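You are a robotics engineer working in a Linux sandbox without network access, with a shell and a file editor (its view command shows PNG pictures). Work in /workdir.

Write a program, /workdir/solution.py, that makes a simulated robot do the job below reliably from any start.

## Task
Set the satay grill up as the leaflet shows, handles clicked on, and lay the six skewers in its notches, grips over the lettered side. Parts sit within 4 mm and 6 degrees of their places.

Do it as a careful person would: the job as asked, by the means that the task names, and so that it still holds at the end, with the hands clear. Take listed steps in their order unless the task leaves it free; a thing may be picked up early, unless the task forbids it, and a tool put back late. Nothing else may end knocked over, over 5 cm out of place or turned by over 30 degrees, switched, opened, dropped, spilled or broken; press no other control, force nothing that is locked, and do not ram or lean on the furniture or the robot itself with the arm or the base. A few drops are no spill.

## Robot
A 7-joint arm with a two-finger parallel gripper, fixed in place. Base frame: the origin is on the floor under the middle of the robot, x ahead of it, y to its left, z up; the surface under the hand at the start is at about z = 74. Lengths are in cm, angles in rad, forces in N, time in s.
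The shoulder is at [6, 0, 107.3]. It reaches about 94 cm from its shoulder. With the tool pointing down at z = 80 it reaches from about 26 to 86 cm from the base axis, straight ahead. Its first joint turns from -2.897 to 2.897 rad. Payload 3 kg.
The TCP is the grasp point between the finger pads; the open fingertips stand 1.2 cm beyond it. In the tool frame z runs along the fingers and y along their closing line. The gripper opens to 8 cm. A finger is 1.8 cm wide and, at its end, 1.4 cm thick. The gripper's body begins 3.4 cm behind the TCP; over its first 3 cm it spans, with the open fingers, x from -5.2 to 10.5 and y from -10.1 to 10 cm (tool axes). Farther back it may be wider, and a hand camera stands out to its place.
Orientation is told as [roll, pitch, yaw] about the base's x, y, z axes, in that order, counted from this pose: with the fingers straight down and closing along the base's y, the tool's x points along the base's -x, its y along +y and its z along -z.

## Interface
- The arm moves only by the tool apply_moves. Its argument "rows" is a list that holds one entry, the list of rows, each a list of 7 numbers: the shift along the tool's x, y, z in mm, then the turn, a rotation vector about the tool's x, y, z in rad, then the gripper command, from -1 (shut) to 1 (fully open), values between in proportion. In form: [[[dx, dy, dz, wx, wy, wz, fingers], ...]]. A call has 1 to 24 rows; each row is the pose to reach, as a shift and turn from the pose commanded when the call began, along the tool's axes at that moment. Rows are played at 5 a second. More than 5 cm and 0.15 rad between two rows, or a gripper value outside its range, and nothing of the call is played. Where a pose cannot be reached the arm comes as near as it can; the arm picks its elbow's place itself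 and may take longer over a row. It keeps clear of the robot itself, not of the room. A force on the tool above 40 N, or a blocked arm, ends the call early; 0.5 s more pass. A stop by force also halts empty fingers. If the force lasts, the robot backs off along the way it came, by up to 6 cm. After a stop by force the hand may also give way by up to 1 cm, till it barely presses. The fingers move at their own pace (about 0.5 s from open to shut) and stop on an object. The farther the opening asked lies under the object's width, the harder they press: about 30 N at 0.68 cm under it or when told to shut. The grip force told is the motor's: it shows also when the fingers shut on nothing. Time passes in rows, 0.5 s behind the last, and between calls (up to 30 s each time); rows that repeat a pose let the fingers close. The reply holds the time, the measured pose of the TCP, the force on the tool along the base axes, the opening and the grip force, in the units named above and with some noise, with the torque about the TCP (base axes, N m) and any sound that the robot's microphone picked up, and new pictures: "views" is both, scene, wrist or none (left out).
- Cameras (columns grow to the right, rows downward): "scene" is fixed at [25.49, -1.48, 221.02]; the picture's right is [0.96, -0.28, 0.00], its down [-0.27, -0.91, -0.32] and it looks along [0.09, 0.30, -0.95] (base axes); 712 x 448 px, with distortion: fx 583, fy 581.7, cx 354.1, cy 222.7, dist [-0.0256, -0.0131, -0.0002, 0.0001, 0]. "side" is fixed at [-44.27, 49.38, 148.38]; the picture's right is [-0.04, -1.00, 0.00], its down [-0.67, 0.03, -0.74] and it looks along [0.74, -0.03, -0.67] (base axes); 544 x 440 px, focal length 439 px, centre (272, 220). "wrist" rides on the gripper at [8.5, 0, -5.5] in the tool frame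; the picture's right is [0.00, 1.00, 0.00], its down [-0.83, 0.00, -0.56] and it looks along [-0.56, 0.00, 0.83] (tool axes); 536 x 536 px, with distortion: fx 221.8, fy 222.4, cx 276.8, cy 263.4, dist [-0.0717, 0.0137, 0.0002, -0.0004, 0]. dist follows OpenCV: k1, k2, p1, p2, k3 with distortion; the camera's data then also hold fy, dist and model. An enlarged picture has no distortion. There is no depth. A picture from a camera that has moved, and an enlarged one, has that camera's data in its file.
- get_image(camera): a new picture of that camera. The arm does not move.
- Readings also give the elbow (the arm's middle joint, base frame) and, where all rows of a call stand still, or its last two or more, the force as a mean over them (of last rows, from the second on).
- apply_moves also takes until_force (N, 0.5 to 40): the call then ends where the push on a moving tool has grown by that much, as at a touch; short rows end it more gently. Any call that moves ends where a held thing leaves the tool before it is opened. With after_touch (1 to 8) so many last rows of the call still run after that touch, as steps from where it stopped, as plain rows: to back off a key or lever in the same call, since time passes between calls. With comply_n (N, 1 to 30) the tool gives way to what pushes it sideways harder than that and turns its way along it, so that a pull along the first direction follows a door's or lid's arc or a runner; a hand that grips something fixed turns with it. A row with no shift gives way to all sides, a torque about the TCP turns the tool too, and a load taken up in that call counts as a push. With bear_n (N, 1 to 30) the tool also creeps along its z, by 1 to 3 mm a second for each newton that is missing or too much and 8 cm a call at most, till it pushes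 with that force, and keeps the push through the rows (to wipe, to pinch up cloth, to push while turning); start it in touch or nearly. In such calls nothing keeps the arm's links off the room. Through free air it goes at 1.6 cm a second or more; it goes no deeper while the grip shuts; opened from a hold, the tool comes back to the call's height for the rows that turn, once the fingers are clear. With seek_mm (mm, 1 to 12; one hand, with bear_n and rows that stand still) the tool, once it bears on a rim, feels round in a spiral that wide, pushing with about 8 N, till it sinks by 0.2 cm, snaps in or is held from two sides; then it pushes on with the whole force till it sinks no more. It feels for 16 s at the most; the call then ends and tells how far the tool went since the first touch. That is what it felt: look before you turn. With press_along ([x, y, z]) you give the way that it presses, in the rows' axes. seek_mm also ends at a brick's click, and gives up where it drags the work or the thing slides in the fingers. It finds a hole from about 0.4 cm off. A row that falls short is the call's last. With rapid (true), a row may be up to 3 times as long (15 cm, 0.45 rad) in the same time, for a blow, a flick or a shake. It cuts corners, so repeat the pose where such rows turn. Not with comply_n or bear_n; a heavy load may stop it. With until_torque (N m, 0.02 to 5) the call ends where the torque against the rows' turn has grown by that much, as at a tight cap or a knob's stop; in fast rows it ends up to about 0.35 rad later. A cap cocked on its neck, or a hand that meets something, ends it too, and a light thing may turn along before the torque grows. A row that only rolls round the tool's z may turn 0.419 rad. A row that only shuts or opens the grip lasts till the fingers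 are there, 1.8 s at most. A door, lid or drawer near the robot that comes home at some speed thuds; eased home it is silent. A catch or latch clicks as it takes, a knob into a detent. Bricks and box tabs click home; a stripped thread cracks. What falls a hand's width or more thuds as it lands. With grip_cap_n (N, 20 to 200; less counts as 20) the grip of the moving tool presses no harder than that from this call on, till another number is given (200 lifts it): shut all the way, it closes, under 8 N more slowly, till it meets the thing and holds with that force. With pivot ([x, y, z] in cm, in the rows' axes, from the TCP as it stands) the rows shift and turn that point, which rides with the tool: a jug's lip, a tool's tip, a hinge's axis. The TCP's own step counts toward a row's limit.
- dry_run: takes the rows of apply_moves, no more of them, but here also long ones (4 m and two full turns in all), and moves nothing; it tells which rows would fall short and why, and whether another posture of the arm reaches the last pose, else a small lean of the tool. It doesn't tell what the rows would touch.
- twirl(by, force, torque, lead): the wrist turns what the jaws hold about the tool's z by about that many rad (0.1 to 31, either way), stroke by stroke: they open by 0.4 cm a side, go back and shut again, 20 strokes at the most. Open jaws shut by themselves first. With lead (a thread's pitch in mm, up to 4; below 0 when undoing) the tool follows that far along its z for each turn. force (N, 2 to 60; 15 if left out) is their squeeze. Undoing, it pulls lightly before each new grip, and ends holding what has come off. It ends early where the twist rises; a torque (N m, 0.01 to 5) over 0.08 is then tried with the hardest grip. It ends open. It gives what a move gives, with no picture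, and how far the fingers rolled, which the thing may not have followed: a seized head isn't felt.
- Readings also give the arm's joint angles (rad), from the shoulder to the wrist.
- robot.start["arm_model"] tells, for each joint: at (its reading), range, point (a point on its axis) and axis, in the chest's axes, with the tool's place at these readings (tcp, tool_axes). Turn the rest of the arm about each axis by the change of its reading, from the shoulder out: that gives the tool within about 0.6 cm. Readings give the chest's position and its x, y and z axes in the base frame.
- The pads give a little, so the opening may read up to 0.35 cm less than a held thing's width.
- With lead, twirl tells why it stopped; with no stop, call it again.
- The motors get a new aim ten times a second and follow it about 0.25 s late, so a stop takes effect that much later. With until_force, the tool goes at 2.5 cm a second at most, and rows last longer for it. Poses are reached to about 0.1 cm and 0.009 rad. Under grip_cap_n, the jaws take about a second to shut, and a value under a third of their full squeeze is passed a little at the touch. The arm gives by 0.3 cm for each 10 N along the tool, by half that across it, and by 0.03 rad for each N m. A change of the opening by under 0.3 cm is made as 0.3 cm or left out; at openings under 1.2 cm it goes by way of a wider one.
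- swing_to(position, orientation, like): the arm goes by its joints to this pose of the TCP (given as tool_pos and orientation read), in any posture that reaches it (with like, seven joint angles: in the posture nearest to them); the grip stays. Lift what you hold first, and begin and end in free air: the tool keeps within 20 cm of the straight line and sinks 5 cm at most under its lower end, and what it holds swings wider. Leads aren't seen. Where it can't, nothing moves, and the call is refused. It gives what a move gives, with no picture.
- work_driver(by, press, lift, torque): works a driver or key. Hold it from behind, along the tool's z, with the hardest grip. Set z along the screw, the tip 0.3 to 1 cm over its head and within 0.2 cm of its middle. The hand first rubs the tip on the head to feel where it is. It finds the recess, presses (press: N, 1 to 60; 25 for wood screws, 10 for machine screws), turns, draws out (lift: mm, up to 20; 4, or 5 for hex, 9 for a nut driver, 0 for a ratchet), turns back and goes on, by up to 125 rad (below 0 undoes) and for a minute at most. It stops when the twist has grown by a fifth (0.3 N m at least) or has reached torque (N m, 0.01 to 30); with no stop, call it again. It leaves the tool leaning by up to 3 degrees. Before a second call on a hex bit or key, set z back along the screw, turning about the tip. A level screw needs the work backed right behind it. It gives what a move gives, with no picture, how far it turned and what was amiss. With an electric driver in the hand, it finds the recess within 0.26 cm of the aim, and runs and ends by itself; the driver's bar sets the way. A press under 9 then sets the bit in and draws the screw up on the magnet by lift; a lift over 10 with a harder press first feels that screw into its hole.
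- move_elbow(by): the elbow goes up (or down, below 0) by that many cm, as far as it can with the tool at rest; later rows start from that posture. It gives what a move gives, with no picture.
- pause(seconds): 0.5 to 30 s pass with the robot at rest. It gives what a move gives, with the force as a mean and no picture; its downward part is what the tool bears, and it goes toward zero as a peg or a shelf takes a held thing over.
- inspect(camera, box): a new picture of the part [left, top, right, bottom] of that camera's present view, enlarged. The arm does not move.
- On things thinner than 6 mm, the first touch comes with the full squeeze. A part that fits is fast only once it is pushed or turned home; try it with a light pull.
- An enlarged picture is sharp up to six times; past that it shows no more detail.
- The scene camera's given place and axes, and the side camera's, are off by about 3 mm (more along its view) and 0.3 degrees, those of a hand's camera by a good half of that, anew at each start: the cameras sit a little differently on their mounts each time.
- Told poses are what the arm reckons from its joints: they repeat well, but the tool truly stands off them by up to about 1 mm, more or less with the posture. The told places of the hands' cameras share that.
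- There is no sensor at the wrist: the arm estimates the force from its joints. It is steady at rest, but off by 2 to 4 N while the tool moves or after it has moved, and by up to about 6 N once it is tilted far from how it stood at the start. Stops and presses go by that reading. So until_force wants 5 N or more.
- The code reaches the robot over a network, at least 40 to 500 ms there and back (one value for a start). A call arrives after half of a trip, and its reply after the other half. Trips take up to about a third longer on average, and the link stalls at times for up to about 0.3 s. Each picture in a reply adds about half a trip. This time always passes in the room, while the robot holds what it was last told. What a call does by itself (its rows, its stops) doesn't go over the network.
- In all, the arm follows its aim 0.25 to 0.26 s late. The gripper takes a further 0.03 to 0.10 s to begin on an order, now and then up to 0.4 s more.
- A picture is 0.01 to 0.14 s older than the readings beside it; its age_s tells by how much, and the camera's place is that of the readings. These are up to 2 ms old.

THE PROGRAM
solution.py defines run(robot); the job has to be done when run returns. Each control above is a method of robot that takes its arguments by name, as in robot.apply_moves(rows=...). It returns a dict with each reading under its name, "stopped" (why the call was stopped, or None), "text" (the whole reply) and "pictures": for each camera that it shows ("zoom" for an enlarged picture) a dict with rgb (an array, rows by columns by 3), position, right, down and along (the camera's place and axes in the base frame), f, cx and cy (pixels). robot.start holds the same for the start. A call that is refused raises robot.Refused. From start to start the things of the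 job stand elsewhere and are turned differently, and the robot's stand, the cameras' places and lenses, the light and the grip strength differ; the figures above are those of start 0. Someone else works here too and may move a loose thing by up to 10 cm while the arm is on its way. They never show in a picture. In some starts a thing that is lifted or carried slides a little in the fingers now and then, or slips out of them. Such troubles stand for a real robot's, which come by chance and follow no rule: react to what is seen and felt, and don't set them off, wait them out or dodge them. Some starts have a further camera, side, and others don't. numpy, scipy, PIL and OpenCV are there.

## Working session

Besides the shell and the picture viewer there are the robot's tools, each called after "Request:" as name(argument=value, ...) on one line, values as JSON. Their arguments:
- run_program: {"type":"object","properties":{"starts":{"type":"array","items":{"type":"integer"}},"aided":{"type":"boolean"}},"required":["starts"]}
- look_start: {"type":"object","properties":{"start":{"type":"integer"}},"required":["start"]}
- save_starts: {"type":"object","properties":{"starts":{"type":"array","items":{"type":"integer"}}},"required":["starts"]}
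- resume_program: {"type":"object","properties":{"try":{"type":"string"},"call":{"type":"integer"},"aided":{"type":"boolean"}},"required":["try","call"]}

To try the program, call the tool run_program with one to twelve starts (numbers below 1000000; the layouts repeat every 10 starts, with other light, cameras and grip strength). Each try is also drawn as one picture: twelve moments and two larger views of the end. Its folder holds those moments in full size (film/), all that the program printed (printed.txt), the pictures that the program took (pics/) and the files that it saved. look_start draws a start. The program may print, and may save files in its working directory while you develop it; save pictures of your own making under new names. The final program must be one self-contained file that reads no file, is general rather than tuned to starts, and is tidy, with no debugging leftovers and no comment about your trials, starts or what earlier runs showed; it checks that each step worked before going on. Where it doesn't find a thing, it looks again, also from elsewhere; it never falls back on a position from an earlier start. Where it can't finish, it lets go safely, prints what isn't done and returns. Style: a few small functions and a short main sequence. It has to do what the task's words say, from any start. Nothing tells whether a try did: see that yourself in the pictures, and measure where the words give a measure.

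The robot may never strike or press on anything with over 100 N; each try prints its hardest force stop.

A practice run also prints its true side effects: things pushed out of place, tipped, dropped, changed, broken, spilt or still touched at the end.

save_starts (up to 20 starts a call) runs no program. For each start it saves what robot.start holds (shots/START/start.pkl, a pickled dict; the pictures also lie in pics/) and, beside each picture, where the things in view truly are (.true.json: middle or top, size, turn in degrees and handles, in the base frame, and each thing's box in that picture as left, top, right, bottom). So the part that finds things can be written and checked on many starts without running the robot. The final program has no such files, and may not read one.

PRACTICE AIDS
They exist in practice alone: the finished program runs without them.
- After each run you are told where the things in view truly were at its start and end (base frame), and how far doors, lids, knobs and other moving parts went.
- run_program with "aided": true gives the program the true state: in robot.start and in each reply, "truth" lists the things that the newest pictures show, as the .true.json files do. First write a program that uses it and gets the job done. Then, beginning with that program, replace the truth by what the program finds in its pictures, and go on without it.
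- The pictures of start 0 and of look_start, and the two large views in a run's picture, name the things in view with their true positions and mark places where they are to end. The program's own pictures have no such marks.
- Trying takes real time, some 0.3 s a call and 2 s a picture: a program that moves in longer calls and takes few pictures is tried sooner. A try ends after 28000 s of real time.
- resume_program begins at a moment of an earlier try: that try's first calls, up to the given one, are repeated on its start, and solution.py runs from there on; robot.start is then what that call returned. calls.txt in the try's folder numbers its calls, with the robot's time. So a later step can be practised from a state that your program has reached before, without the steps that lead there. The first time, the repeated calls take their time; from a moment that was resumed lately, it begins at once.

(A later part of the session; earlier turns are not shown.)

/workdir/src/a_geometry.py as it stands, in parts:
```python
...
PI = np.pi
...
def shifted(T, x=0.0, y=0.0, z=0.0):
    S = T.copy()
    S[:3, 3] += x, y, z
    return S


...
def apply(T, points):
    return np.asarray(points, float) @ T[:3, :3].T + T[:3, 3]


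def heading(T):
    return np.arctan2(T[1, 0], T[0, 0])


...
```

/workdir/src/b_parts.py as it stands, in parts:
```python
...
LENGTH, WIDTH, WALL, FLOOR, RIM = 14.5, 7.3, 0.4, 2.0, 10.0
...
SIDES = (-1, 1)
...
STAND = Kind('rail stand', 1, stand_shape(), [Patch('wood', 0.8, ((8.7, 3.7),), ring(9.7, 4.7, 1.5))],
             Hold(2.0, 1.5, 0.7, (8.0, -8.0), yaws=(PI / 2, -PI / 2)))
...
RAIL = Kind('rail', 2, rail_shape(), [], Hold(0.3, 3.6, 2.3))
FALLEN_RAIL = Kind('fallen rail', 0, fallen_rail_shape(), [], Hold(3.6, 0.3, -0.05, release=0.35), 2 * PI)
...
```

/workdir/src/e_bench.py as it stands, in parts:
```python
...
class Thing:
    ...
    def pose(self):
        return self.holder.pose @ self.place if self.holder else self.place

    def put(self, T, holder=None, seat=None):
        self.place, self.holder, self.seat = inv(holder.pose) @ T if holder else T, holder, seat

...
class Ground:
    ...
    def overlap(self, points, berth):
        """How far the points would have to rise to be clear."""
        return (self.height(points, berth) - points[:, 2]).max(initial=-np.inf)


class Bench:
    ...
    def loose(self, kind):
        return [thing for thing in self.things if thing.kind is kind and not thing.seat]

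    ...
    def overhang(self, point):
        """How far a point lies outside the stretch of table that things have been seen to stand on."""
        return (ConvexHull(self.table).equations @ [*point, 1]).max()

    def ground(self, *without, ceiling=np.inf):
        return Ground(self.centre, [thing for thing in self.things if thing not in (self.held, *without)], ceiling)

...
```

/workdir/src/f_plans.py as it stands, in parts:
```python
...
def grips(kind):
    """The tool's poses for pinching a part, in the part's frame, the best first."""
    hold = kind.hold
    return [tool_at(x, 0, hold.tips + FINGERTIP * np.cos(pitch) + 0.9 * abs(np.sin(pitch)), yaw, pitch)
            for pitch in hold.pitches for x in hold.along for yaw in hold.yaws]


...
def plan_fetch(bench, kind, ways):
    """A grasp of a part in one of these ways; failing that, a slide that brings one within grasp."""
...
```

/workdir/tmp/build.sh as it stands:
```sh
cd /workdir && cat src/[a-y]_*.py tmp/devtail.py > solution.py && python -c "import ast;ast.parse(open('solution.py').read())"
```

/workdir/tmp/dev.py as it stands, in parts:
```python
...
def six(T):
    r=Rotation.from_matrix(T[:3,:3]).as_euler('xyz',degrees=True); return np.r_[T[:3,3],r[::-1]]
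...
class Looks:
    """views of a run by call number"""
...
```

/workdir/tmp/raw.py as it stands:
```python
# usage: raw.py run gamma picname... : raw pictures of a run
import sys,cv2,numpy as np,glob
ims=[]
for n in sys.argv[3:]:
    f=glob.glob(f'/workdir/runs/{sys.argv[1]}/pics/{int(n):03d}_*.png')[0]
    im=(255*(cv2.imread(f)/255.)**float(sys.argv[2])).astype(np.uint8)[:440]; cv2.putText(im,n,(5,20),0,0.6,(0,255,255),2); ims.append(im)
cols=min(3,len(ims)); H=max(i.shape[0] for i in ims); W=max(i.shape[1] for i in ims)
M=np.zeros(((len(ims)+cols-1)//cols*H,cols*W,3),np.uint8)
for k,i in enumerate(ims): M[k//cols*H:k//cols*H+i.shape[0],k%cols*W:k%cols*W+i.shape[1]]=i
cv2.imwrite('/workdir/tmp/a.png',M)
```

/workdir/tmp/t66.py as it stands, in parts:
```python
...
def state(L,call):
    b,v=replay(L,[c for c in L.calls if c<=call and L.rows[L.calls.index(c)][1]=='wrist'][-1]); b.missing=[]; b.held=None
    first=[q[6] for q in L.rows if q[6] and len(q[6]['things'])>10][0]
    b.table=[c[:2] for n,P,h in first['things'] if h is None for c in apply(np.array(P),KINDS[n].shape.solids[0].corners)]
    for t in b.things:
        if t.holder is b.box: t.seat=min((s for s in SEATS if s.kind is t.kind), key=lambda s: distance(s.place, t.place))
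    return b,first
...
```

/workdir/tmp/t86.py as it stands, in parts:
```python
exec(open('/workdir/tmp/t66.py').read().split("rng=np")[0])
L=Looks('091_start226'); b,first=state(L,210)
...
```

View /workdir/tmp/a.png

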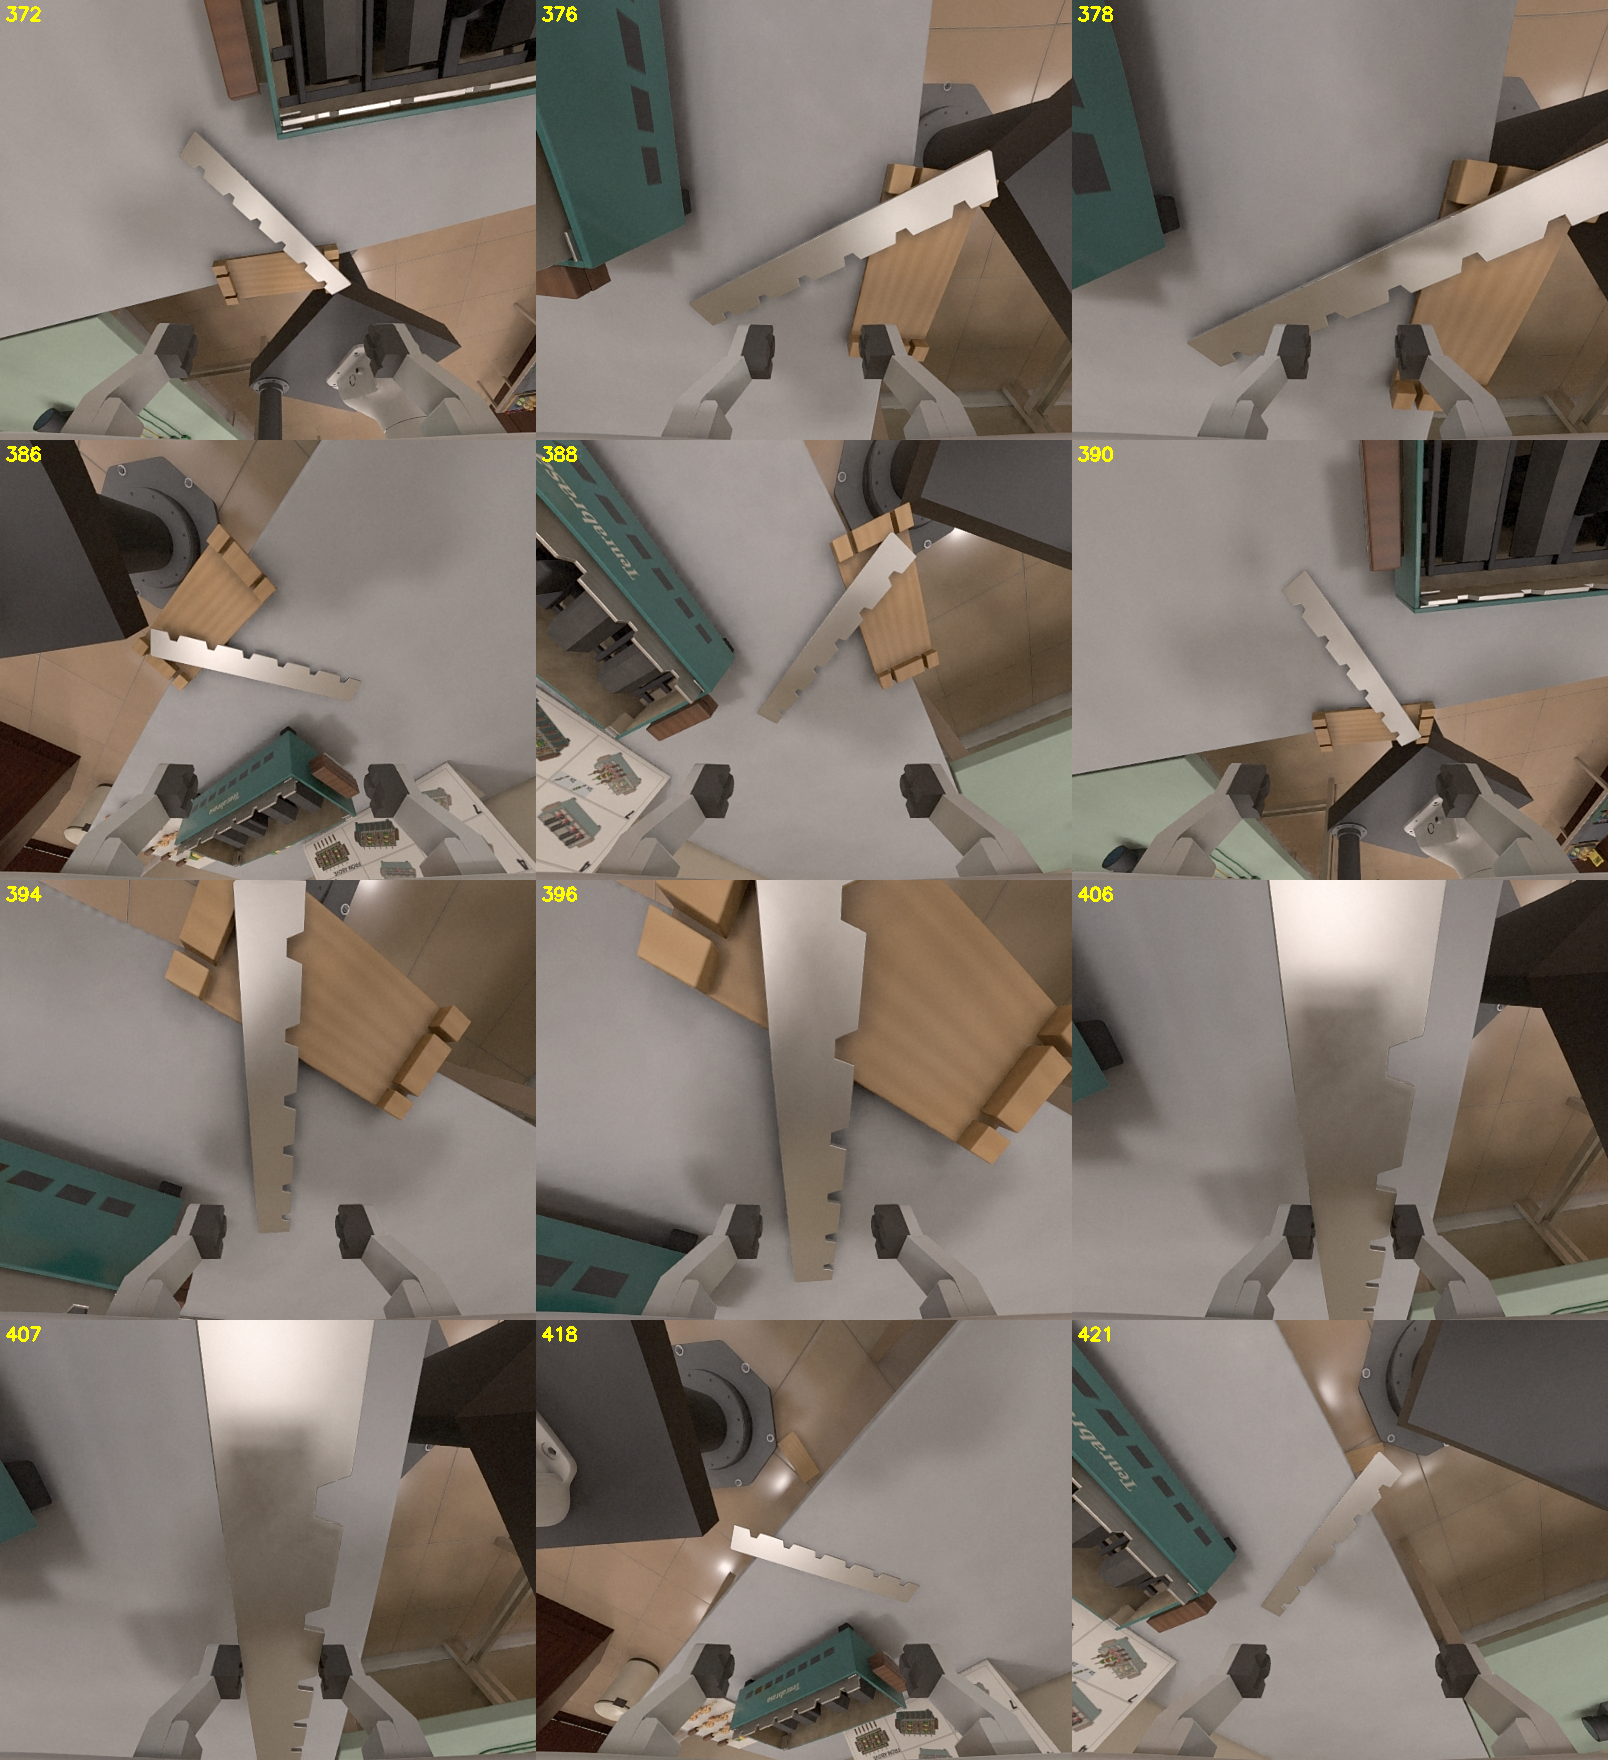

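```bash
cd /workdir; cat tmp/t66.py tmp/mkresume.py; ls tmp | tr '\n' ' '; python3 tmp/raw.py 093_start322 0.7 $(ls runs/093_start322/pics | grep wrist.png | cut -c1-3 | awk '$1>385' | head -3 | tr '\n' ' ')
```

```text
exec(open('/workdir/tmp/dev.py').read())
import re
def state(L,call):
    b,v=replay(L,[c for c in L.calls if c<=call and L.rows[L.calls.index(c)][1]=='wrist'][-1]); b.missing=[]; b.held=None
    first=[q[6] for q in L.rows if q[6] and len(q[6]['things'])>10][0]
    b.table=[c[:2] for n,P,h in first['things'] if h is None for c in apply(np.array(P),KINDS[n].shape.solids[0].corners)]
    for t in b.things:
        if t.holder is b.box: t.seat=min((s for s in SEATS if s.kind is t.kind), key=lambda s: distance(s.place, t.place))
    return b,first
rng=np.random.default_rng(1); res={}
for s in map(int,sys.argv[1:]):
    L=Looks(f'060_start{s}')
    plans=[(int(m.group(1)),m.group(2)) for l in open(L.dir+'/log.txt') for m in [re.match(r'\[(\d+) \d+s\] PLAN ([a-z ]+) \[.*None',l)] if m]
    for name,seats in (('handle',HANDLE_SEATS),('grate',GRATE_SEATS),('log',LOG_SEATS),('shrimp skewer',SKEWER_SEATS)):
        call=[c for c,n in plans if n==name][-1]+4
        b,first=state(L,call); kind=KINDS[name]
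        if not b.loose(kind): print('skip',s,name); continue
        part=b.loose(kind)[0]; ways=ways_in(b,b.box,b.empty(seats)[:1]); low=b.ground(part,*b.loose(BOARD),ceiling=5.5)
        homes=[np.array(P) for n,P,h in first['things'] if n.split()[-1]==name.split()[-1]]
        for mode in ('moved','dropped'):
            n=0
            while n<8:
                H=homes[rng.integers(len(homes))]
                if mode=='moved':
                    a=rng.uniform(0,2*PI); r=rng.uniform(4,10); T=pose(H[0,3]+r*np.cos(a),H[1,3]+r*np.sin(a),0,heading(H)+rng.normal()*0.3)
                else:
                    k=rng.uniform(0.3,1); T=pose(*((1-k)*H[:2,3]+k*b.box.pose[:2,3]+rng.normal(size=2)*6),0,rng.uniform(0,2*PI))
                T=b.at_rest(kind,T); skin=apply(T,kind.shape.skin)
                if low.overlap(skin,0.2)>0.1 or b.overhang(T[:2,3])>(3 if mode=='moved' else -2): 
                    if rng.random()<0.01: n+=1
                    continue
                n+=1; part.put(T); part.was_lost=False
                try: p=plan_fetch(b,kind,ways); out='grasp' if p.shift is None else 'slide'
                except Trouble: out='NONE'; print(s,name,mode,'at',six(T)[[0,1,3]],'in box',six(inv(b.box.pose)@T)[[0,1,3]],'r',b.arm.polar(T)[1].round(),'ovh',b.overhang(T[:2,3]).round(1),flush=True)
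                res.setdefault((name,mode),[]).append(out)
for k,v in res.items(): print(k,{o:v.count(o) for o in set(v)})
# usage: mkresume.py run_start look_call experiment.py : solution.py = build + state at that look + experiment
exec(open('/workdir/tmp/dev.py').read())
L=Looks(sys.argv[1]); r=L.rows[L.calls.index(int(sys.argv[2]))]; b,v=replay(L,r[0])
first=[q[6] for q in L.rows if q[6] and len(q[6]['things'])>10][0]
table=[c[:2].round(1).tolist() for n,P,h in first['things'] if h is None for c in apply(np.array(P),KINDS[n].shape.solids[0].corners)]
home=[P for n,P,h in first['things'] if n=='rail stand'][0]
st=dict(r[6],mount=r[5] if r[1]=='wrist' else None,greys={n:[g.tolist() for g in c.greys[:7]] for n,c in L.cams.items()},table=table,home=home,shoulder=b.arm.shoulder.tolist(),calls=r[0])
os.system('sh /workdir/tmp/build.sh')
open('/workdir/solution.py','a').write('\nSTATE='+repr(st)+'''
def dev_resume(robot):
    class R: start = dict(robot.start, pictures={'wrist': 0, 'scene': 0}, arm_model={'point': [0, 0]}, **{'chest position': STATE['shoulder']})
    b = Bench(R); b.arm.robot = robot; b.arm.reply = robot.pause(seconds=0.5); b.missing = []; dev_start(robot, b)
    K = {k.name: k for k in (FIREBOX, LEAFLET, BOARD, STAND, GRATE, HANDLE, LOG, RAIL, FALLEN_RAIL, SHRIMP, VEGETABLE)}
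    b.things = [Thing(K[n], np.array(P)) for n, P, h in STATE['things']]
    for t, (n, P, h) in zip(b.things, STATE['things']):
        t.holder = None if h is None else b.things[h]
        t.home = np.array(STATE['home']) if t.kind is STAND else t.place
        if h == 0: t.seat = min((s for s in SEATS if s.kind is t.kind), key=lambda s: distance(s.place, t.place))
    b.box = b.things[0]; b.centre = np.array(STATE['centre']); b.table = STATE['table']
    b.arm.cameras['wrist'].mount = np.array(STATE['mount'])
    for n, g in STATE['greys'].items(): b.arm.cameras[n].greys = [np.array(x) for x in g]
    return b
'''+open(sys.argv[3]).read())
a.png b.png build.sh c.png chain.py dev.py devtail.py e1.py e10.py e11.py e2.py e3.py e4.py e5.py e6.py e7.py e8.py e80.py e81.py e82.py e83.py e84.py e85.py e86.py e9.py ed.py elbow.py endstats.py exp1.py exp2.py exp3.py exp4.py exp5.py exp6.py f_keep.py final.sh inhand.py last.py last.sh lg.sh lib0.py logs.py m1.png m2.png mk.py mkresume.py mont.py moved.py o0.txt o1 o1.txt o2 o2.txt p_4.png p_above.png p_leaf.png pics.py plan20.png plan21.png plan22.png plan23.png plan24.png plan25.png plan26.png plan27.png plan28.png plan29.png plan_view.py raw.py rev.py rt.py stats.py sum.sh t1.py t10.py t11.py t12.py t13.py t14.py t15.py t16.py t17.py t18.py t2.py t20.py t21.py t22.py t23.py t24.py t25.py t26.py t27.py t28.py t29.py t3.py t30.py t31.py t32.py t33.py t34.py t35.py t36.py t4.py t40.py t41.py t42.py t5.py t50.py t51.py t52.py t53.py t54.py t55.py t56.py t6.py t60.py t61.py t62.py t63.py t64.py t65.py t66.py t67.py t7.py t70.py t71.py t72.py t73.py t74.py t8.py t80.py t81.py t82.py t83.py t84.py t85.py t86.py t9.py things20.pkl things21.pkl things22.pkl things23.pkl things24.pkl things25.pkl things26.pkl things27.pkl things28.pkl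 things29.pkl tips.sh tri.py x1.py x10.py x11.py x12.py x13.py x14.py x15.py x16.py x17.py x18.py x19.py x2.py x20.py x21.py x22.py x3.py x4.py x5.py x6.py x7.py x8.py x9.py x_drop.py 
```

View /workdir/tmp/a.png

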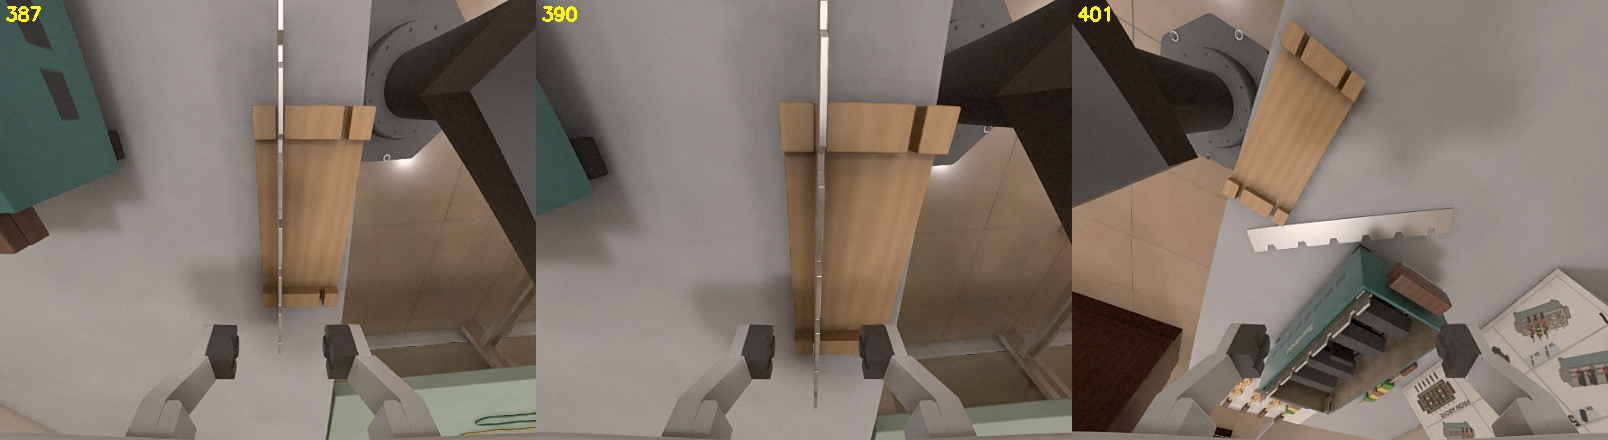

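```bash
cd /workdir; cat tmp/dev.py; cat tmp/devtail.py | head -120; cat tmp/x_drop.py
```

```text
import sys,json,pickle,glob,time
for _f in sorted(glob.glob('/workdir/src/[a-y]_*.py')): exec(compile(open(_f).read(),_f,'exec'))
np.set_printoptions(precision=2,suppress=True,linewidth=170)
def toolpose(pos,ori):
    T=np.eye(4); T[:3,:3]=Rotation.from_euler('xyz',ori).as_matrix()@np.diag([-1.,1,-1]); T[:3,3]=pos; return T
def oldview(run,name,cam,opening=8.0):
    d=pickle.load(open(f'/workdir/runs/{run}/{name}.pkl','rb'))
    return View(d['pic'],cam,[(hand_shape(opening),toolpose(d['tool_pos'],d['orientation']))])
def six(T):
    r=Rotation.from_matrix(T[:3,:3]).as_euler('xyz',degrees=True); return np.r_[T[:3,3],r[::-1]]
def draw(view,items,scale=1,others=(),gamma=0.7):
    im=(255*(view.picture['rgb'][:,:,::-1]/255.)**gamma).astype(np.uint8)
    im=cv2.resize(im,None,fx=scale,fy=scale,interpolation=cv2.INTER_CUBIC)
    for shape,T in items:
        P,_,_,_=shape.outline(T,view.eye,[*view.hidden,*others])
        for u,v in (view.project(P)+0.5)*scale-0.5:
            if u>-100: cv2.circle(im,(int(round(u*16)),int(round(v*16))),14,(0,0,255),-1,cv2.LINE_AA,4)
    return im
def sheet(ims,cols,out='/workdir/tmp/a.png'):
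    H=max(i.shape[0] for i in ims); W=max(i.shape[1] for i in ims); rows=(len(ims)+cols-1)//cols
    M=np.zeros((rows*H,cols*W,3),np.uint8)
    for k,i in enumerate(ims): M[k//cols*H:k//cols*H+i.shape[0],k%cols*W:k%cols*W+i.shape[1]]=i
    cv2.imwrite(out,M)
def residuals(shape,T,V,reach=0.3,sym=(1,1,0),least=12,others=()):
    R={}
    for v in V:
        lever,off,st,px=edge_candidates(v,shape,T,reach,others)
        if not len(px): continue
        P,al,out,m=shape.outline(T,v.eye,[*v.hidden,*others]); s=v.sees(P,6); P=apply(inv(T),P[s]); out=out[s]@T[:3,:3]; al=al[s]@T[:3,:3]
        b=(st*np.exp(-0.5*(off/(0.8*reach))**2)).argmax(1); r=off[np.arange(len(b)),b]; ok=st[np.arange(len(b)),b]>0.3
        core=shape.samples[np.argmin(norm(P[:,None]-shape.samples[None,:,:3],axis=2),axis=1),:3]
        for p,o,a,x in zip(core[ok],out[ok],al[ok],r[ok]):
            k=np.abs(a).argmax(); sg=np.where(np.array(sym)>0,np.sign(p),1)
            if abs(a[k])<0.99: continue
            key=('xyz'[k],)+tuple(np.round(np.delete(p*sg,k),2).tolist())
            R.setdefault(key,[]).append(np.r_[np.delete(o*sg,k),x])
    for k,v in sorted(R.items()):
        v=np.array(v)
        if len(v)>least: print('   ',k,len(v),'move',np.linalg.solve(v[:,:2].T@v[:,:2]+0.3*np.eye(2),v[:,:2].T@v[:,2]),'n',v[:,:2].mean(0),'r',v[:,2].mean().round(3))
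def vortho(view,T,u,v,w,ur,vr,s=40,gamma=0.6):
    us=np.arange(ur[0],ur[1],1/s); vs=np.arange(vr[1],vr[0],-1/s); X=np.zeros((len(vs),len(us),3))+w
    X[...,u]=us[None]; X[...,v]=vs[:,None]
    im=cv2.remap(view.picture['rgb'][:,:,::-1].copy(),view.project(apply(T,X)).astype(np.float32),None,cv2.INTER_CUBIC)
    im=(255*(im/255.)**gamma).astype(np.uint8)
    for a in range(int(np.ceil(ur[0])),int(ur[1])+1):
        if s<20 and a%5: continue
        for b in range(int(np.ceil(vr[0])),int(vr[1])+1):
          if s>=20 or b%5==0: cv2.drawMarker(im,(int(round((a-ur[0])*s)),int(round((vr[1]-b)*s))),(0,0,255),cv2.MARKER_CROSS,5)
        cv2.putText(im,str(a),(int((a-ur[0])*s)-6,12),0,0.4,(0,255,255),1)
    for b in range(int(np.ceil(vr[0])),int(vr[1])+1): cv2.putText(im,str(b),(0,int((vr[1]-b)*s)+4),0,0.4,(0,255,255),1)
    return im
def shot(s,c):
    d=pickle.load(open(f'/workdir/shots/{s}/start.pkl','rb'))
    return View(d['pictures'][c],Camera(),[(hand_shape(8.0),toolpose(d['tool_pos'],d['orientation']))])
def truth(s):
    T={}
    for c in ('scene','wrist','side'):
        for t in json.load(open(f'/workdir/shots/{s}/pics/000_{c}.true.json'))['things']: T[(t['name'],tuple(t['centre']))]=t
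    return list(T.values())
def true_poses(tr):
    out=[]
    for t in tr:
        n=t['name']; x,y,z=t['centre']; a=t['yaw']*DEG
        if 'firebox' in n: out.append((FIREBOX,pose(x,y,74,a)))
        elif 'grate' in n: out.append((GRATE,pose(x,y,z-2.25,a+PI/2)))
        elif 'log' in n: out.append((LOG,pose(x,y,z-1.7,a+PI/2)))
        elif 'handle' in n: out.append((HANDLE,pose(x,y,z-1.2,a+PI/2)))
        elif 'rail' in n: out.append((RAIL,pose(x,y,z-1.8,a)))
        elif 'skewer' in n: out.append((SHRIMP if 'shrimp' in n else VEGETABLE,pose(x,y,z,a+PI/2)@pose(2.4)))
    r=[T for k,T in out if k is RAIL]
    if len(r)==2: out.append((STAND,pose(*(r[0][:2,3]+r[1][:2,3])/2,74,heading(r[0]))))
    return out
exec(open('/workdir/tmp/devtail.py').read()); DEV['offline']=True
import os
def rundir(name): return sorted(glob.glob(f'/workdir/runs/{name}' if '_' in str(name) else f'/workdir/runs/*_start{name}'))[-1]
def load_pic(f):
    d=json.load(open(f[:-4]+'.json')); d['rgb']=cv2.imread(f)[:,:,::-1].copy(); return d
class Looks:
    """views of a run by call number"""
    def __init__(s,name):
        s.dir=rundir(name); s.rows=[json.loads(l) for l in open(s.dir+'/looks.txt')]
        s.files=sorted((f for f in glob.glob(s.dir+'/pics/*.png') if not os.path.basename(f).startswith('000') and 'side' not in f),key=lambda f:int(os.path.basename(f).split('_')[0]))
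        if not glob.glob(s.dir+'/pics/000*'): s.files=[f for f in s.files if os.path.basename(f).split('_')[0]!=os.path.basename(s.files[0]).split('_')[0]]
        s.truths=dict(json.loads(l) for l in open(s.dir+'/truths.txt')) if os.path.exists(s.dir+'/truths.txt') else {}
        s.cams={'wrist':Camera(),'scene':Camera()}; s.calls=[r[0] for r in s.rows]
        for r in s.rows: s.cams[r[1]].mount=np.array(r[5])
        for c in s.calls[:12]: s[c]
        if os.path.exists(s.dir+'/truth.json'): DEV['truth']=json.load(open(s.dir+'/truth.json'))
    def __getitem__(s,call):
        i=s.calls.index(call); r=s.rows[i]
        v=View(load_pic(s.files[i]),s.cams[r[1]],[(hand_shape(round(r[2],1)),np.array(r[3]))]); v.name=r[1]; v.tool=np.array(r[3]); v.opening=r[2]; return v
class FakeRobot:
    start=pickle.load(open('/workdir/shots/0/start.pkl','rb'))
def fake_bench(B):
    b=Bench(FakeRobot); b.missing=[]; b.box=Thing(FIREBOX,B); b.things=[b.box]; b.centre=B[:3,3].copy(); return b
def logged(name,key):
    import re
    for l in open(rundir(name)+'/log.txt'):
        if key in l:
            x,y,z,a,p,r=map(float,re.search(r'\[([^\]]*)\]',l.split(key)[1]).group(1).split()); yield int(l[1:].split()[0]),pose(x,y,z,a*DEG,p*DEG,r*DEG)
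KINDS={k.name:k for k in (FIREBOX,LEAFLET,BOARD,STAND,GRATE,HANDLE,LOG,RAIL,FALLEN_RAIL,SHRIMP,VEGETABLE)}
def replay(L,call):
    """bench as it was at a look, with arm.look giving that picture"""
    r=L.rows[L.calls.index(call)]; st=r[6]; b=Bench(FakeRobot); v=L[call]
    b.things=[Thing(KINDS[n],np.array(P)) for n,P,h in st['things']]
    for t,(n,P,h) in zip(b.things,st['things']): t.holder=None if h is None else b.things[h]
    b.box=b.things[0]; b.centre=np.array(st['centre']); b.arm.cameras=L.cams
    if st['held'] is not None: b.held=b.things[st['held']]; b.grip=np.array(st['grip'])
    T=v.tool; b.arm.reply=dict(tool_pos=T[:3,3],orientation=Rotation.from_matrix((T@DOWN)[:3,:3]).as_euler('xyz'),opening=v.opening)
    b.arm.look=lambda name='wrist': v
    b.table=[c[:2] for t in b.things for c in apply(t.pose,t.kind.shape.solids[0].corners)]
    DEV['truth']=L.truths.get(call,DEV['truth']); DEV['calls']=call
    return b,v
def drawfit(view,shape,T,others=(),gamma=0.6,scale=1):
    im=draw(view,[],scale=scale,gamma=gamma)
    P,_,_,_=shape.outline(T,view.eye,[*view.hidden,*others]); P=P[view.sees(P,6)]
    lever,off,st,px=edge_candidates(view,shape,T,0.15,others)
    s=ramp((st*(np.abs(off)<(1.2*px+0.04)[:,None])).max(axis=1),0.15,0.45)
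    for (u,v),k in zip((view.project(P)+0.5)*scale-0.5,s): cv2.circle(im,(int(round(u*16)),int(round(v*16))),20,(0,int(255*k),int(255*(1-k))),-1,cv2.LINE_AA,4)
    return im


np.set_printoptions(precision=2, suppress=True, linewidth=200)
DEV = {'truth': {}, 'calls': 0, 'time': 0}
def six(T):
    r = Rotation.from_matrix(T[:3, :3]).as_euler('xyz', degrees=True)
    return np.r_[T[:3, 3], r[::-1]].round(2) + 0.0
def true_pose(t):
    n = t['name']; x, y, z = t['centre']; a = t['yaw'] * DEG
    if 'firebox' in n: return FIREBOX, pose(x, y, z - 5.1, a)
    if 'grate' in n: return GRATE, pose(x, y, z - 2.25, a + PI / 2)
    if 'log' in n: return LOG, pose(x, y, z - 1.7, a + PI / 2)
    if 'handle' in n: return HANDLE, pose(x, y, z - 1.2, a + PI / 2)
    if 'rail' in n: return RAIL, pose(x, y, z - 1.8, a)
    if 'skewer' in n: return (SHRIMP if 'shrimp' in n else VEGETABLE), pose(x, y, z, a + PI / 2) @ pose(2.4)
    return None, None
def note(*items):
    out = []
    for i, item in enumerate(items):
        if isinstance(item, Fit):
            out.append(f'{six(item.pose)} s={item.support:.2f} n={item.points}')
            if i + 1 < len(items) and isinstance(items[i + 1], Kind):
                kind = items[i + 1]
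                near = [(T, t) for t in DEV['truth'] for k, T in [true_pose(t)] if k is kind]
                if near:
                    T, t = min(near, key=lambda p: distance(p[0], item.pose))
                    e = six(inv(T) @ level(item.pose))[:4]
                    e[3] = (e[3] + kind.period / DEG / 2) % (kind.period / DEG) - kind.period / DEG / 2
                    out.append(f"err={e.round(1) + 0.0}" + (f" tilt={t['tilt']}" if t.get('tilt') else ''))
        elif isinstance(item, Kind): out.append(item.name)
        elif isinstance(item, np.ndarray) and item.shape == (4, 4): out.append(str(six(item)))
        elif isinstance(item, (float, np.floating)): out.append(f'{item:.3f}')
        else: out.append(str(item))
    line = f"[{DEV['calls']} {DEV['time']:.0f}s] " + ' '.join(' '.join(out).split()).replace('[ ', '[').replace(' ]', ']')
    if DEV.get('offline'): print(line)
    else:
        with open('log.txt', 'a') as f: f.write(line + '\n')
def note_reply(reply, goal):
    DEV['calls'] += 1; DEV['time'] = reply['time']
    extra = [line for line in reply['text'].split('\n') if line.split(':')[0] not in reply and not line.startswith('stops so far')]
    tool = tool_at(*reply['tool_pos'], *reply['orientation'][::-1]); err = step_between(goal, tool)
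    if reply['stopped'] or reply.get('heard') or extra or norm(err[:3]) > 0.4 or norm(err[3:]) > 0.04:
        note('  reply', reply['stopped'] or '', reply.get('heard', ''), ' | '.join(extra)[:170], 'at', tool, 'off', err, 'F', reply['force'], 'q', np.array(reply['joint angles']))
def note_picture(arm, name):
    DEV['calls'] += 1
    import json
    with open('looks.txt', 'a') as f:
        f.write(json.dumps([DEV['calls'], name, arm.opening, arm.tool.tolist(), arm.reply['elbow'], arm.cameras[name].mount.tolist(), dev_state()]) + '\n')
def dev_start(robot, bench):
    import json
    DEV['truth'] = robot.start.get('truth', []); json.dump(DEV['truth'], open('truth.json', 'w'))
    DEV['bench'] = bench
def dev_truth(reply):
    new = reply.get('truth') or []
    if new:
        DEV['truth'] = new
        import json
        with open('truths.txt', 'a') as f: f.write(json.dumps([DEV['calls'], new]) + '\n')
def dev_score(tr):
    B=[true_pose(t)[1] for t in tr if 'firebox' in t['name']][0]
    if DEV.get('bench') and abs(wrap(heading(B) - heading(DEV['bench'].box.pose))) > 2: B = B @ pose(yaw=PI)
    out = []; worst = 0
    for seat in SEATS:
        P = seat.place.copy()
        if seat.kind is LOG: P[0, 3] = np.sign(P[0, 3]) * (9.3 if abs(P[0, 3]) > 6 else 3.9)
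        c = [(T, t) for t in tr for k, T in [true_pose(t)] if k is seat.kind]
        if not c: out.append(seat.kind.name[:4] + '?'); continue
        T, t = min(c, key=lambda p: distance(p[0], B @ P))
        e = (inv(B) @ T)[:3, 3] - P[:3, 3]; a = ((heading(T) - heading(B @ P)) / DEG + seat.kind.period / DEG / 2) % (seat.kind.period / DEG) - seat.kind.period / DEG / 2
        worst = max(worst, norm(e))
        if norm(e) > 0.25 or abs(a) > 3 or t['tilt'] > 3: out.append(f"{seat.kind.name[:4]}{P[0, 3]:.0f} {e.round(1) + 0.0} a{a:.0f} t{t['tilt']}")
    return f'worst {worst:.2f} ' + '; '.join(out[:5])
def dev_end(robot, bench):
    if not robot.start.get('truth'): return note('END')
    tr = []
    for cam in bench.arm.cameras:
        tr += [t for t in robot.get_image(camera=cam).get('truth', []) if t['centre'] not in [u['centre'] for u in tr]]
    note('END', dev_score(tr))
def dev_state():
    b = DEV.get('bench')
    if not b: return None
    ix = lambda t: b.things.index(t) if t in b.things else None
    return dict(things=[(t.kind.name, t.place.tolist(), ix(t.holder)) for t in b.things], held=ix(b.held), grip=b.grip.tolist() if b.held else None, centre=b.centre.tolist())
def dev_drops(plan):
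    """plan: {kind name: list of row numbers after the pick at which the fingers open}"""
    follow = Arm.follow; count = {'rows': 0, 'held': None}
    def dropping(arm, path, **options):
        b = DEV.get('bench'); held = b and b.held
        if held is not count['held']: count.update(rows=0, held=held)
        rows = plan.get(held.kind.name.split()[-1]) if held else None
        if rows and not options and arm.reply['finger_force'] > 2.5:
            k = rows[0] - count['rows']; count['rows'] += len(path)
            if k < len(path):
                rows.pop(0); k = max(k, 0); tool = arm.tool; path = path[:k + 3][:24]
                grip = lambda i: (arm.asked_opening if i < k else min(arm.opening + 1.0, 8)) / 4 - 1
                arm.reply = arm.robot.apply_moves(rows=[[[*(step_between(tool, T) * [10, 10, 10, 1, 1, 1]).tolist(), grip(i)] for i, T in enumerate(path)]])
                DEV['calls'] += 1; note('FORCED DROP', held.kind, path[k])
                follow(arm, [arm.tool] * 2); return False
        return follow(arm, path, **options)
    Arm.follow = dropping
def dev_dice(robot):
    return np.random.default_rng(int(robot.start['pictures']['wrist']['rgb'].sum()))
def dev_adopt(robot):
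    """Build the state afresh in the middle of a job: the box by sight, the rest from the truth."""
    class R: start = dict(robot.start, pictures={'wrist': 0, 'scene': 0}, arm_model={'point': [0, [6.0, 0, 0]]}, **{'chest position': [0, 0, 107.3]})
    b = Bench(R); b.arm.robot = robot; b.arm.reply = robot.pause(seconds=0.5); dev_start(robot, b)
    b.arm.asked_opening = 8; b.arm.rise(25); b.arm.look('scene'); tr = DEV['truth']
    b.box.put([true_pose(t)[1] for t in tr if 'firebox' in t['name']][0]); b.things, b.centre = [b.box], b.box.pose[:3, 3].copy()
    b.feel_rim = lambda: 84.05; views = b.measure_box()
    for t in tr:
        kind, T = true_pose(t)
        seat = [s for s in SEATS if s.kind is kind and distance(b.box.pose @ s.place, T) < 1]
        if seat:
            b.things.append(Thing(kind, seat[0].place, b.box, seat[0]))
            b.missing = [m for m in b.missing if m is not next((m for m in b.missing if m.kind is kind), None)]
    b.search(views)
    b.things = [t for t in b.things if t.kind is not RAIL or t.seat]
    note('ADOPTED', [t.kind.name for t in b.things], [t.kind.name for t in b.missing])
    return b
def dev_rails(arm, tag):
def run(robot):
    bench = Bench(robot); dev_start(robot, bench); dice = dev_dice(robot)
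    dev_drops({'rail': [int(dice.choice([1, 1, 2, 2, 3, 5]))], 'handle': [int(dice.choice([1, 2, 2, 3, 7]))] * 2})
    bench.search(bench.find_box())
    stand = bench.loose(STAND)[0]
    bench.things += [Thing(RAIL, slot, stand) for slot in STAND_SLOTS]
    for seat in (HANDLE_SEATS[0], HANDLE_SEATS[0], RAIL_SEATS[0]):
        try:
            plan = fetch(bench, seat); lay(bench, seat, plan.goal)
        except Trouble as t:
            note('TROUBLE', t); thing = bench.held; free_hand(bench); bench.arm.asked_opening = 8
            if thing: [bench.look_from(T) for T in bench.viewpoints(thing.pose)]
    print([(t['name'][-6:], t['centre'][2], t['tilt']) for t in robot.get_image(camera='scene')['truth'] if 'handle' in t['name'] or 'rail' in t['name']])
```

```bash
cd /workdir; cat > tmp/t90.py <<'EOF'
exec(open('/workdir/tmp/t66.py').read().split('rng=')[0])
import collections
mode=sys.argv[1]
if mode!='none': FALLEN_RAIL.hold=replace(FALLEN_RAIL.hold,ledges=tuple((s*x,0.3) for x in eval(mode) for s in SIDES))
res=collections.Counter()
for s in sys.argv[2:]:
    rng=np.random.default_rng(int(s.split('start')[1]))
    L=Looks(s)
    plans=[int(m.group(1)) for l in open(L.dir+'/log.txt') for m in [re.match(r'\[(\d+) \d+s\] PLAN rail \[.*None',l)] if m]
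    b,first=state(L,plans[-1]+4)
    if not b.loose(RAIL): print('skip',s); continue
    part=b.loose(RAIL)[0]; H=part.pose; stand=b.loose(STAND)[0]; part.kind=FALLEN_RAIL
    ways=[(g,None) for g in grips(FALLEN_RAIL)]
    low=b.ground(part,ceiling=1.9); n=0
    while n<14:
        k=rng.uniform(0,0.8); T=pose(*((1-k)*H[:2,3]+k*b.box.pose[:2,3]+rng.normal(size=2)*3),b.centre[2],heading(H)+rng.normal()*0.6+PI*rng.integers(2))
        skin=apply(T,FALLEN_RAIL.shape.skin); lift=max(low.overlap(skin,0),0)
        local=apply(inv(b.box.pose),skin); under=(np.abs(local[:,:2])<[LENGTH-1,WIDTH-1]).all(axis=1).any()
        if under or b.overhang(T[:2,3])>-1: continue
        if lift>0.1: T=shifted(T,z=lift/2)
        n+=1; part.put(T); part.was_lost=False; t0=time.time()
        try: p=plan_fetch(b,FALLEN_RAIL,ways); out='grasp' if p.shift is None else 'slide'
        except Trouble: out='NONE'; print(s,'in box',six(inv(b.box.pose)@T)[[0,1,2,3]],'stand',six(inv(b.box.pose)@stand.pose)[[0,1,3]],'ovh',b.overhang(T[:2,3]).round(1),flush=True)
        res[out,'on' if lift>0.1 else 'flat']+=1
print(mode,sorted(res.items()))
EOF
R="091_start220 091_start221 091_start222 091_start223 091_start224 091_start225 091_start227 091_start228 091_start229"
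nproc; (timeout 560 python3 tmp/t90.py none $R > tmp/o1.txt 2>&1 &  timeout 560 python3 tmp/t90.py "[9]" $R > tmp/o2.txt 2>&1 & timeout 560 python3 tmp/t90.py "[7,12]" $R > tmp/o0.txt 2>&1; wait); tail -25 tmp/o1.txt; echo; tail -15 tmp/o2.txt; echo; tail -15 tmp/o0.txt
```

```text
2
091_start220 in box [ -13.55  -12.09    0.81 -175.01] stand [ -21.99  -16.83 -175.32] ovh -9.2
091_start220 in box [-15.63 -14.17   0.81 -15.39] stand [ -21.99  -16.83 -175.32] ovh -7.1
091_start220 in box [ -8.53 -12.55   0.81   9.17] stand [ -21.99  -16.83 -175.32] ovh -8.7
091_start220 in box [-10.86  -8.29   0.01 176.32] stand [ -21.99  -16.83 -175.32] ovh -12.9
091_start220 in box [-15.    -8.59   0.01  -3.2 ] stand [ -21.99  -16.83 -175.32] ovh -12.7
091_start221 in box [-11.46 -12.54  -0.02 166.29] stand [ -19.72  -18.7  -178.76] ovh -9.1
091_start221 in box [ -9.82 -12.23  -0.02  -8.47] stand [ -19.72  -18.7  -178.76] ovh -9.4
091_start222 in box [ -9.95 -10.52  -0.02 -26.29] stand [ -18.47  -21.04 -179.61] ovh -12.2
091_start222 in box [-13.11 -10.15  -0.02 -38.46] stand [ -18.47  -21.04 -179.61] ovh -12.9
091_start222 in box [ -9.1  -13.09  -0.02 151.28] stand [ -18.47  -21.04 -179.61] ovh -9.6
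091_start223 in box [ -7.37 -12.31  -0.03 -32.37] stand [ -21.16  -17.72 -179.74] ovh -8.7
091_start223 in box [-15.35  -8.88  -0.03 -36.8 ] stand [ -21.16  -17.72 -179.74] ovh -12.7
091_start223 in box [  -9.56  -11.32   -0.03 -179.22] stand [ -21.16  -17.72 -179.74] ovh -9.8
091_start224 in box [ -2.18 -11.52  -0.01 175.49] stand [ -5.43 -22.33 171.77] ovh -13.2
091_start224 in box [ -3.08 -14.72  -0.01 -19.13] stand [ -5.43 -22.33 171.77] ovh -10.0
091_start224 in box [ -4.68 -10.8   -0.01  -2.59] stand [ -5.43 -22.33 171.77] ovh -13.8
091_start224 in box [  -5.08  -11.05   -0.01 -169.57] stand [ -5.43 -22.33 171.77] ovh -13.5
091_start225 in box [-16.82 -14.3    0.78 158.3 ] stand [-24.12 -14.46 175.93] ovh -5.4
091_start227 in box [  0.3  -10.79  -0.03  -8.38] stand [  1.22 -23.1  171.57] ovh -13.2
091_start227 in box [   0.3   -10.31   -0.03 -176.84] stand [  1.22 -23.1  171.57] ovh -13.7
091_start227 in box [   1.13  -11.53   -0.03 -177.35] stand [  1.22 -23.1  171.57] ovh -12.6
091_start228 in box [-10.09 -11.39   0.   -24.85] stand [-17.22 -21.29 176.44] ovh -10.6
091_start228 in box [ -3.79  -9.74   0.   175.79] stand [-17.22 -21.29 176.44] ovh -11.9
none [(('NONE', 'flat'), 19), (('NONE', 'on'), 4), (('grasp', 'on'), 30), (('slide', 'flat'), 14), (('slide', 'on'), 59)]

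091_start220 in box [-10.86  -8.29   0.01 176.32] stand [ -21.99  -16.83 -175.32] ovh -12.9
091_start220 in box [-15.    -8.59   0.01  -3.2 ] stand [ -21.99  -16.83 -175.32] ovh -12.7
091_start223 in box [ -7.37 -12.31  -0.03 -32.37] stand [ -21.16  -17.72 -179.74] ovh -8.7
091_start224 in box [ -2.18 -11.52  -0.01 175.49] stand [ -5.43 -22.33 171.77] ovh -13.2
091_start224 in box [ -3.08 -14.72  -0.01 -19.13] stand [ -5.43 -22.33 171.77] ovh -10.0
091_start227 in box [  0.3  -10.79  -0.03  -8.38] stand [  1.22 -23.1  171.57] ovh -13.2
091_start227 in box [   0.3   -10.31   -0.03 -176.84] stand [  1.22 -23.1  171.57] ovh -13.7
091_start228 in box [ -3.79  -9.74   0.   175.79] stand [-17.22 -21.29 176.44] ovh -11.9
[9] [(('NONE', 'flat'), 8), (('grasp', 'on'), 30), (('slide', 'flat'), 25), (('slide', 'on'), 63)]

091_start220 in box [-10.86  -8.29   0.01 176.32] stand [ -21.99  -16.83 -175.32] ovh -12.9
091_start220 in box [-15.    -8.59   0.01  -3.2 ] stand [ -21.99  -16.83 -175.32] ovh -12.7
091_start223 in box [ -7.37 -12.31  -0.03 -32.37] stand [ -21.16  -17.72 -179.74] ovh -8.7
091_start224 in box [ -3.08 -14.72  -0.01 -19.13] stand [ -5.43 -22.33 171.77] ovh -10.0
091_start227 in box [  0.3  -10.79  -0.03  -8.38] stand [  1.22 -23.1  171.57] ovh -13.2
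091_start228 in box [ -3.79  -9.74   0.   175.79] stand [-17.22 -21.29 176.44] ovh -11.9
[7,12] [(('NONE', 'flat'), 6), (('grasp', 'on'), 30), (('slide', 'flat'), 27), (('slide', 'on'), 63)]
```

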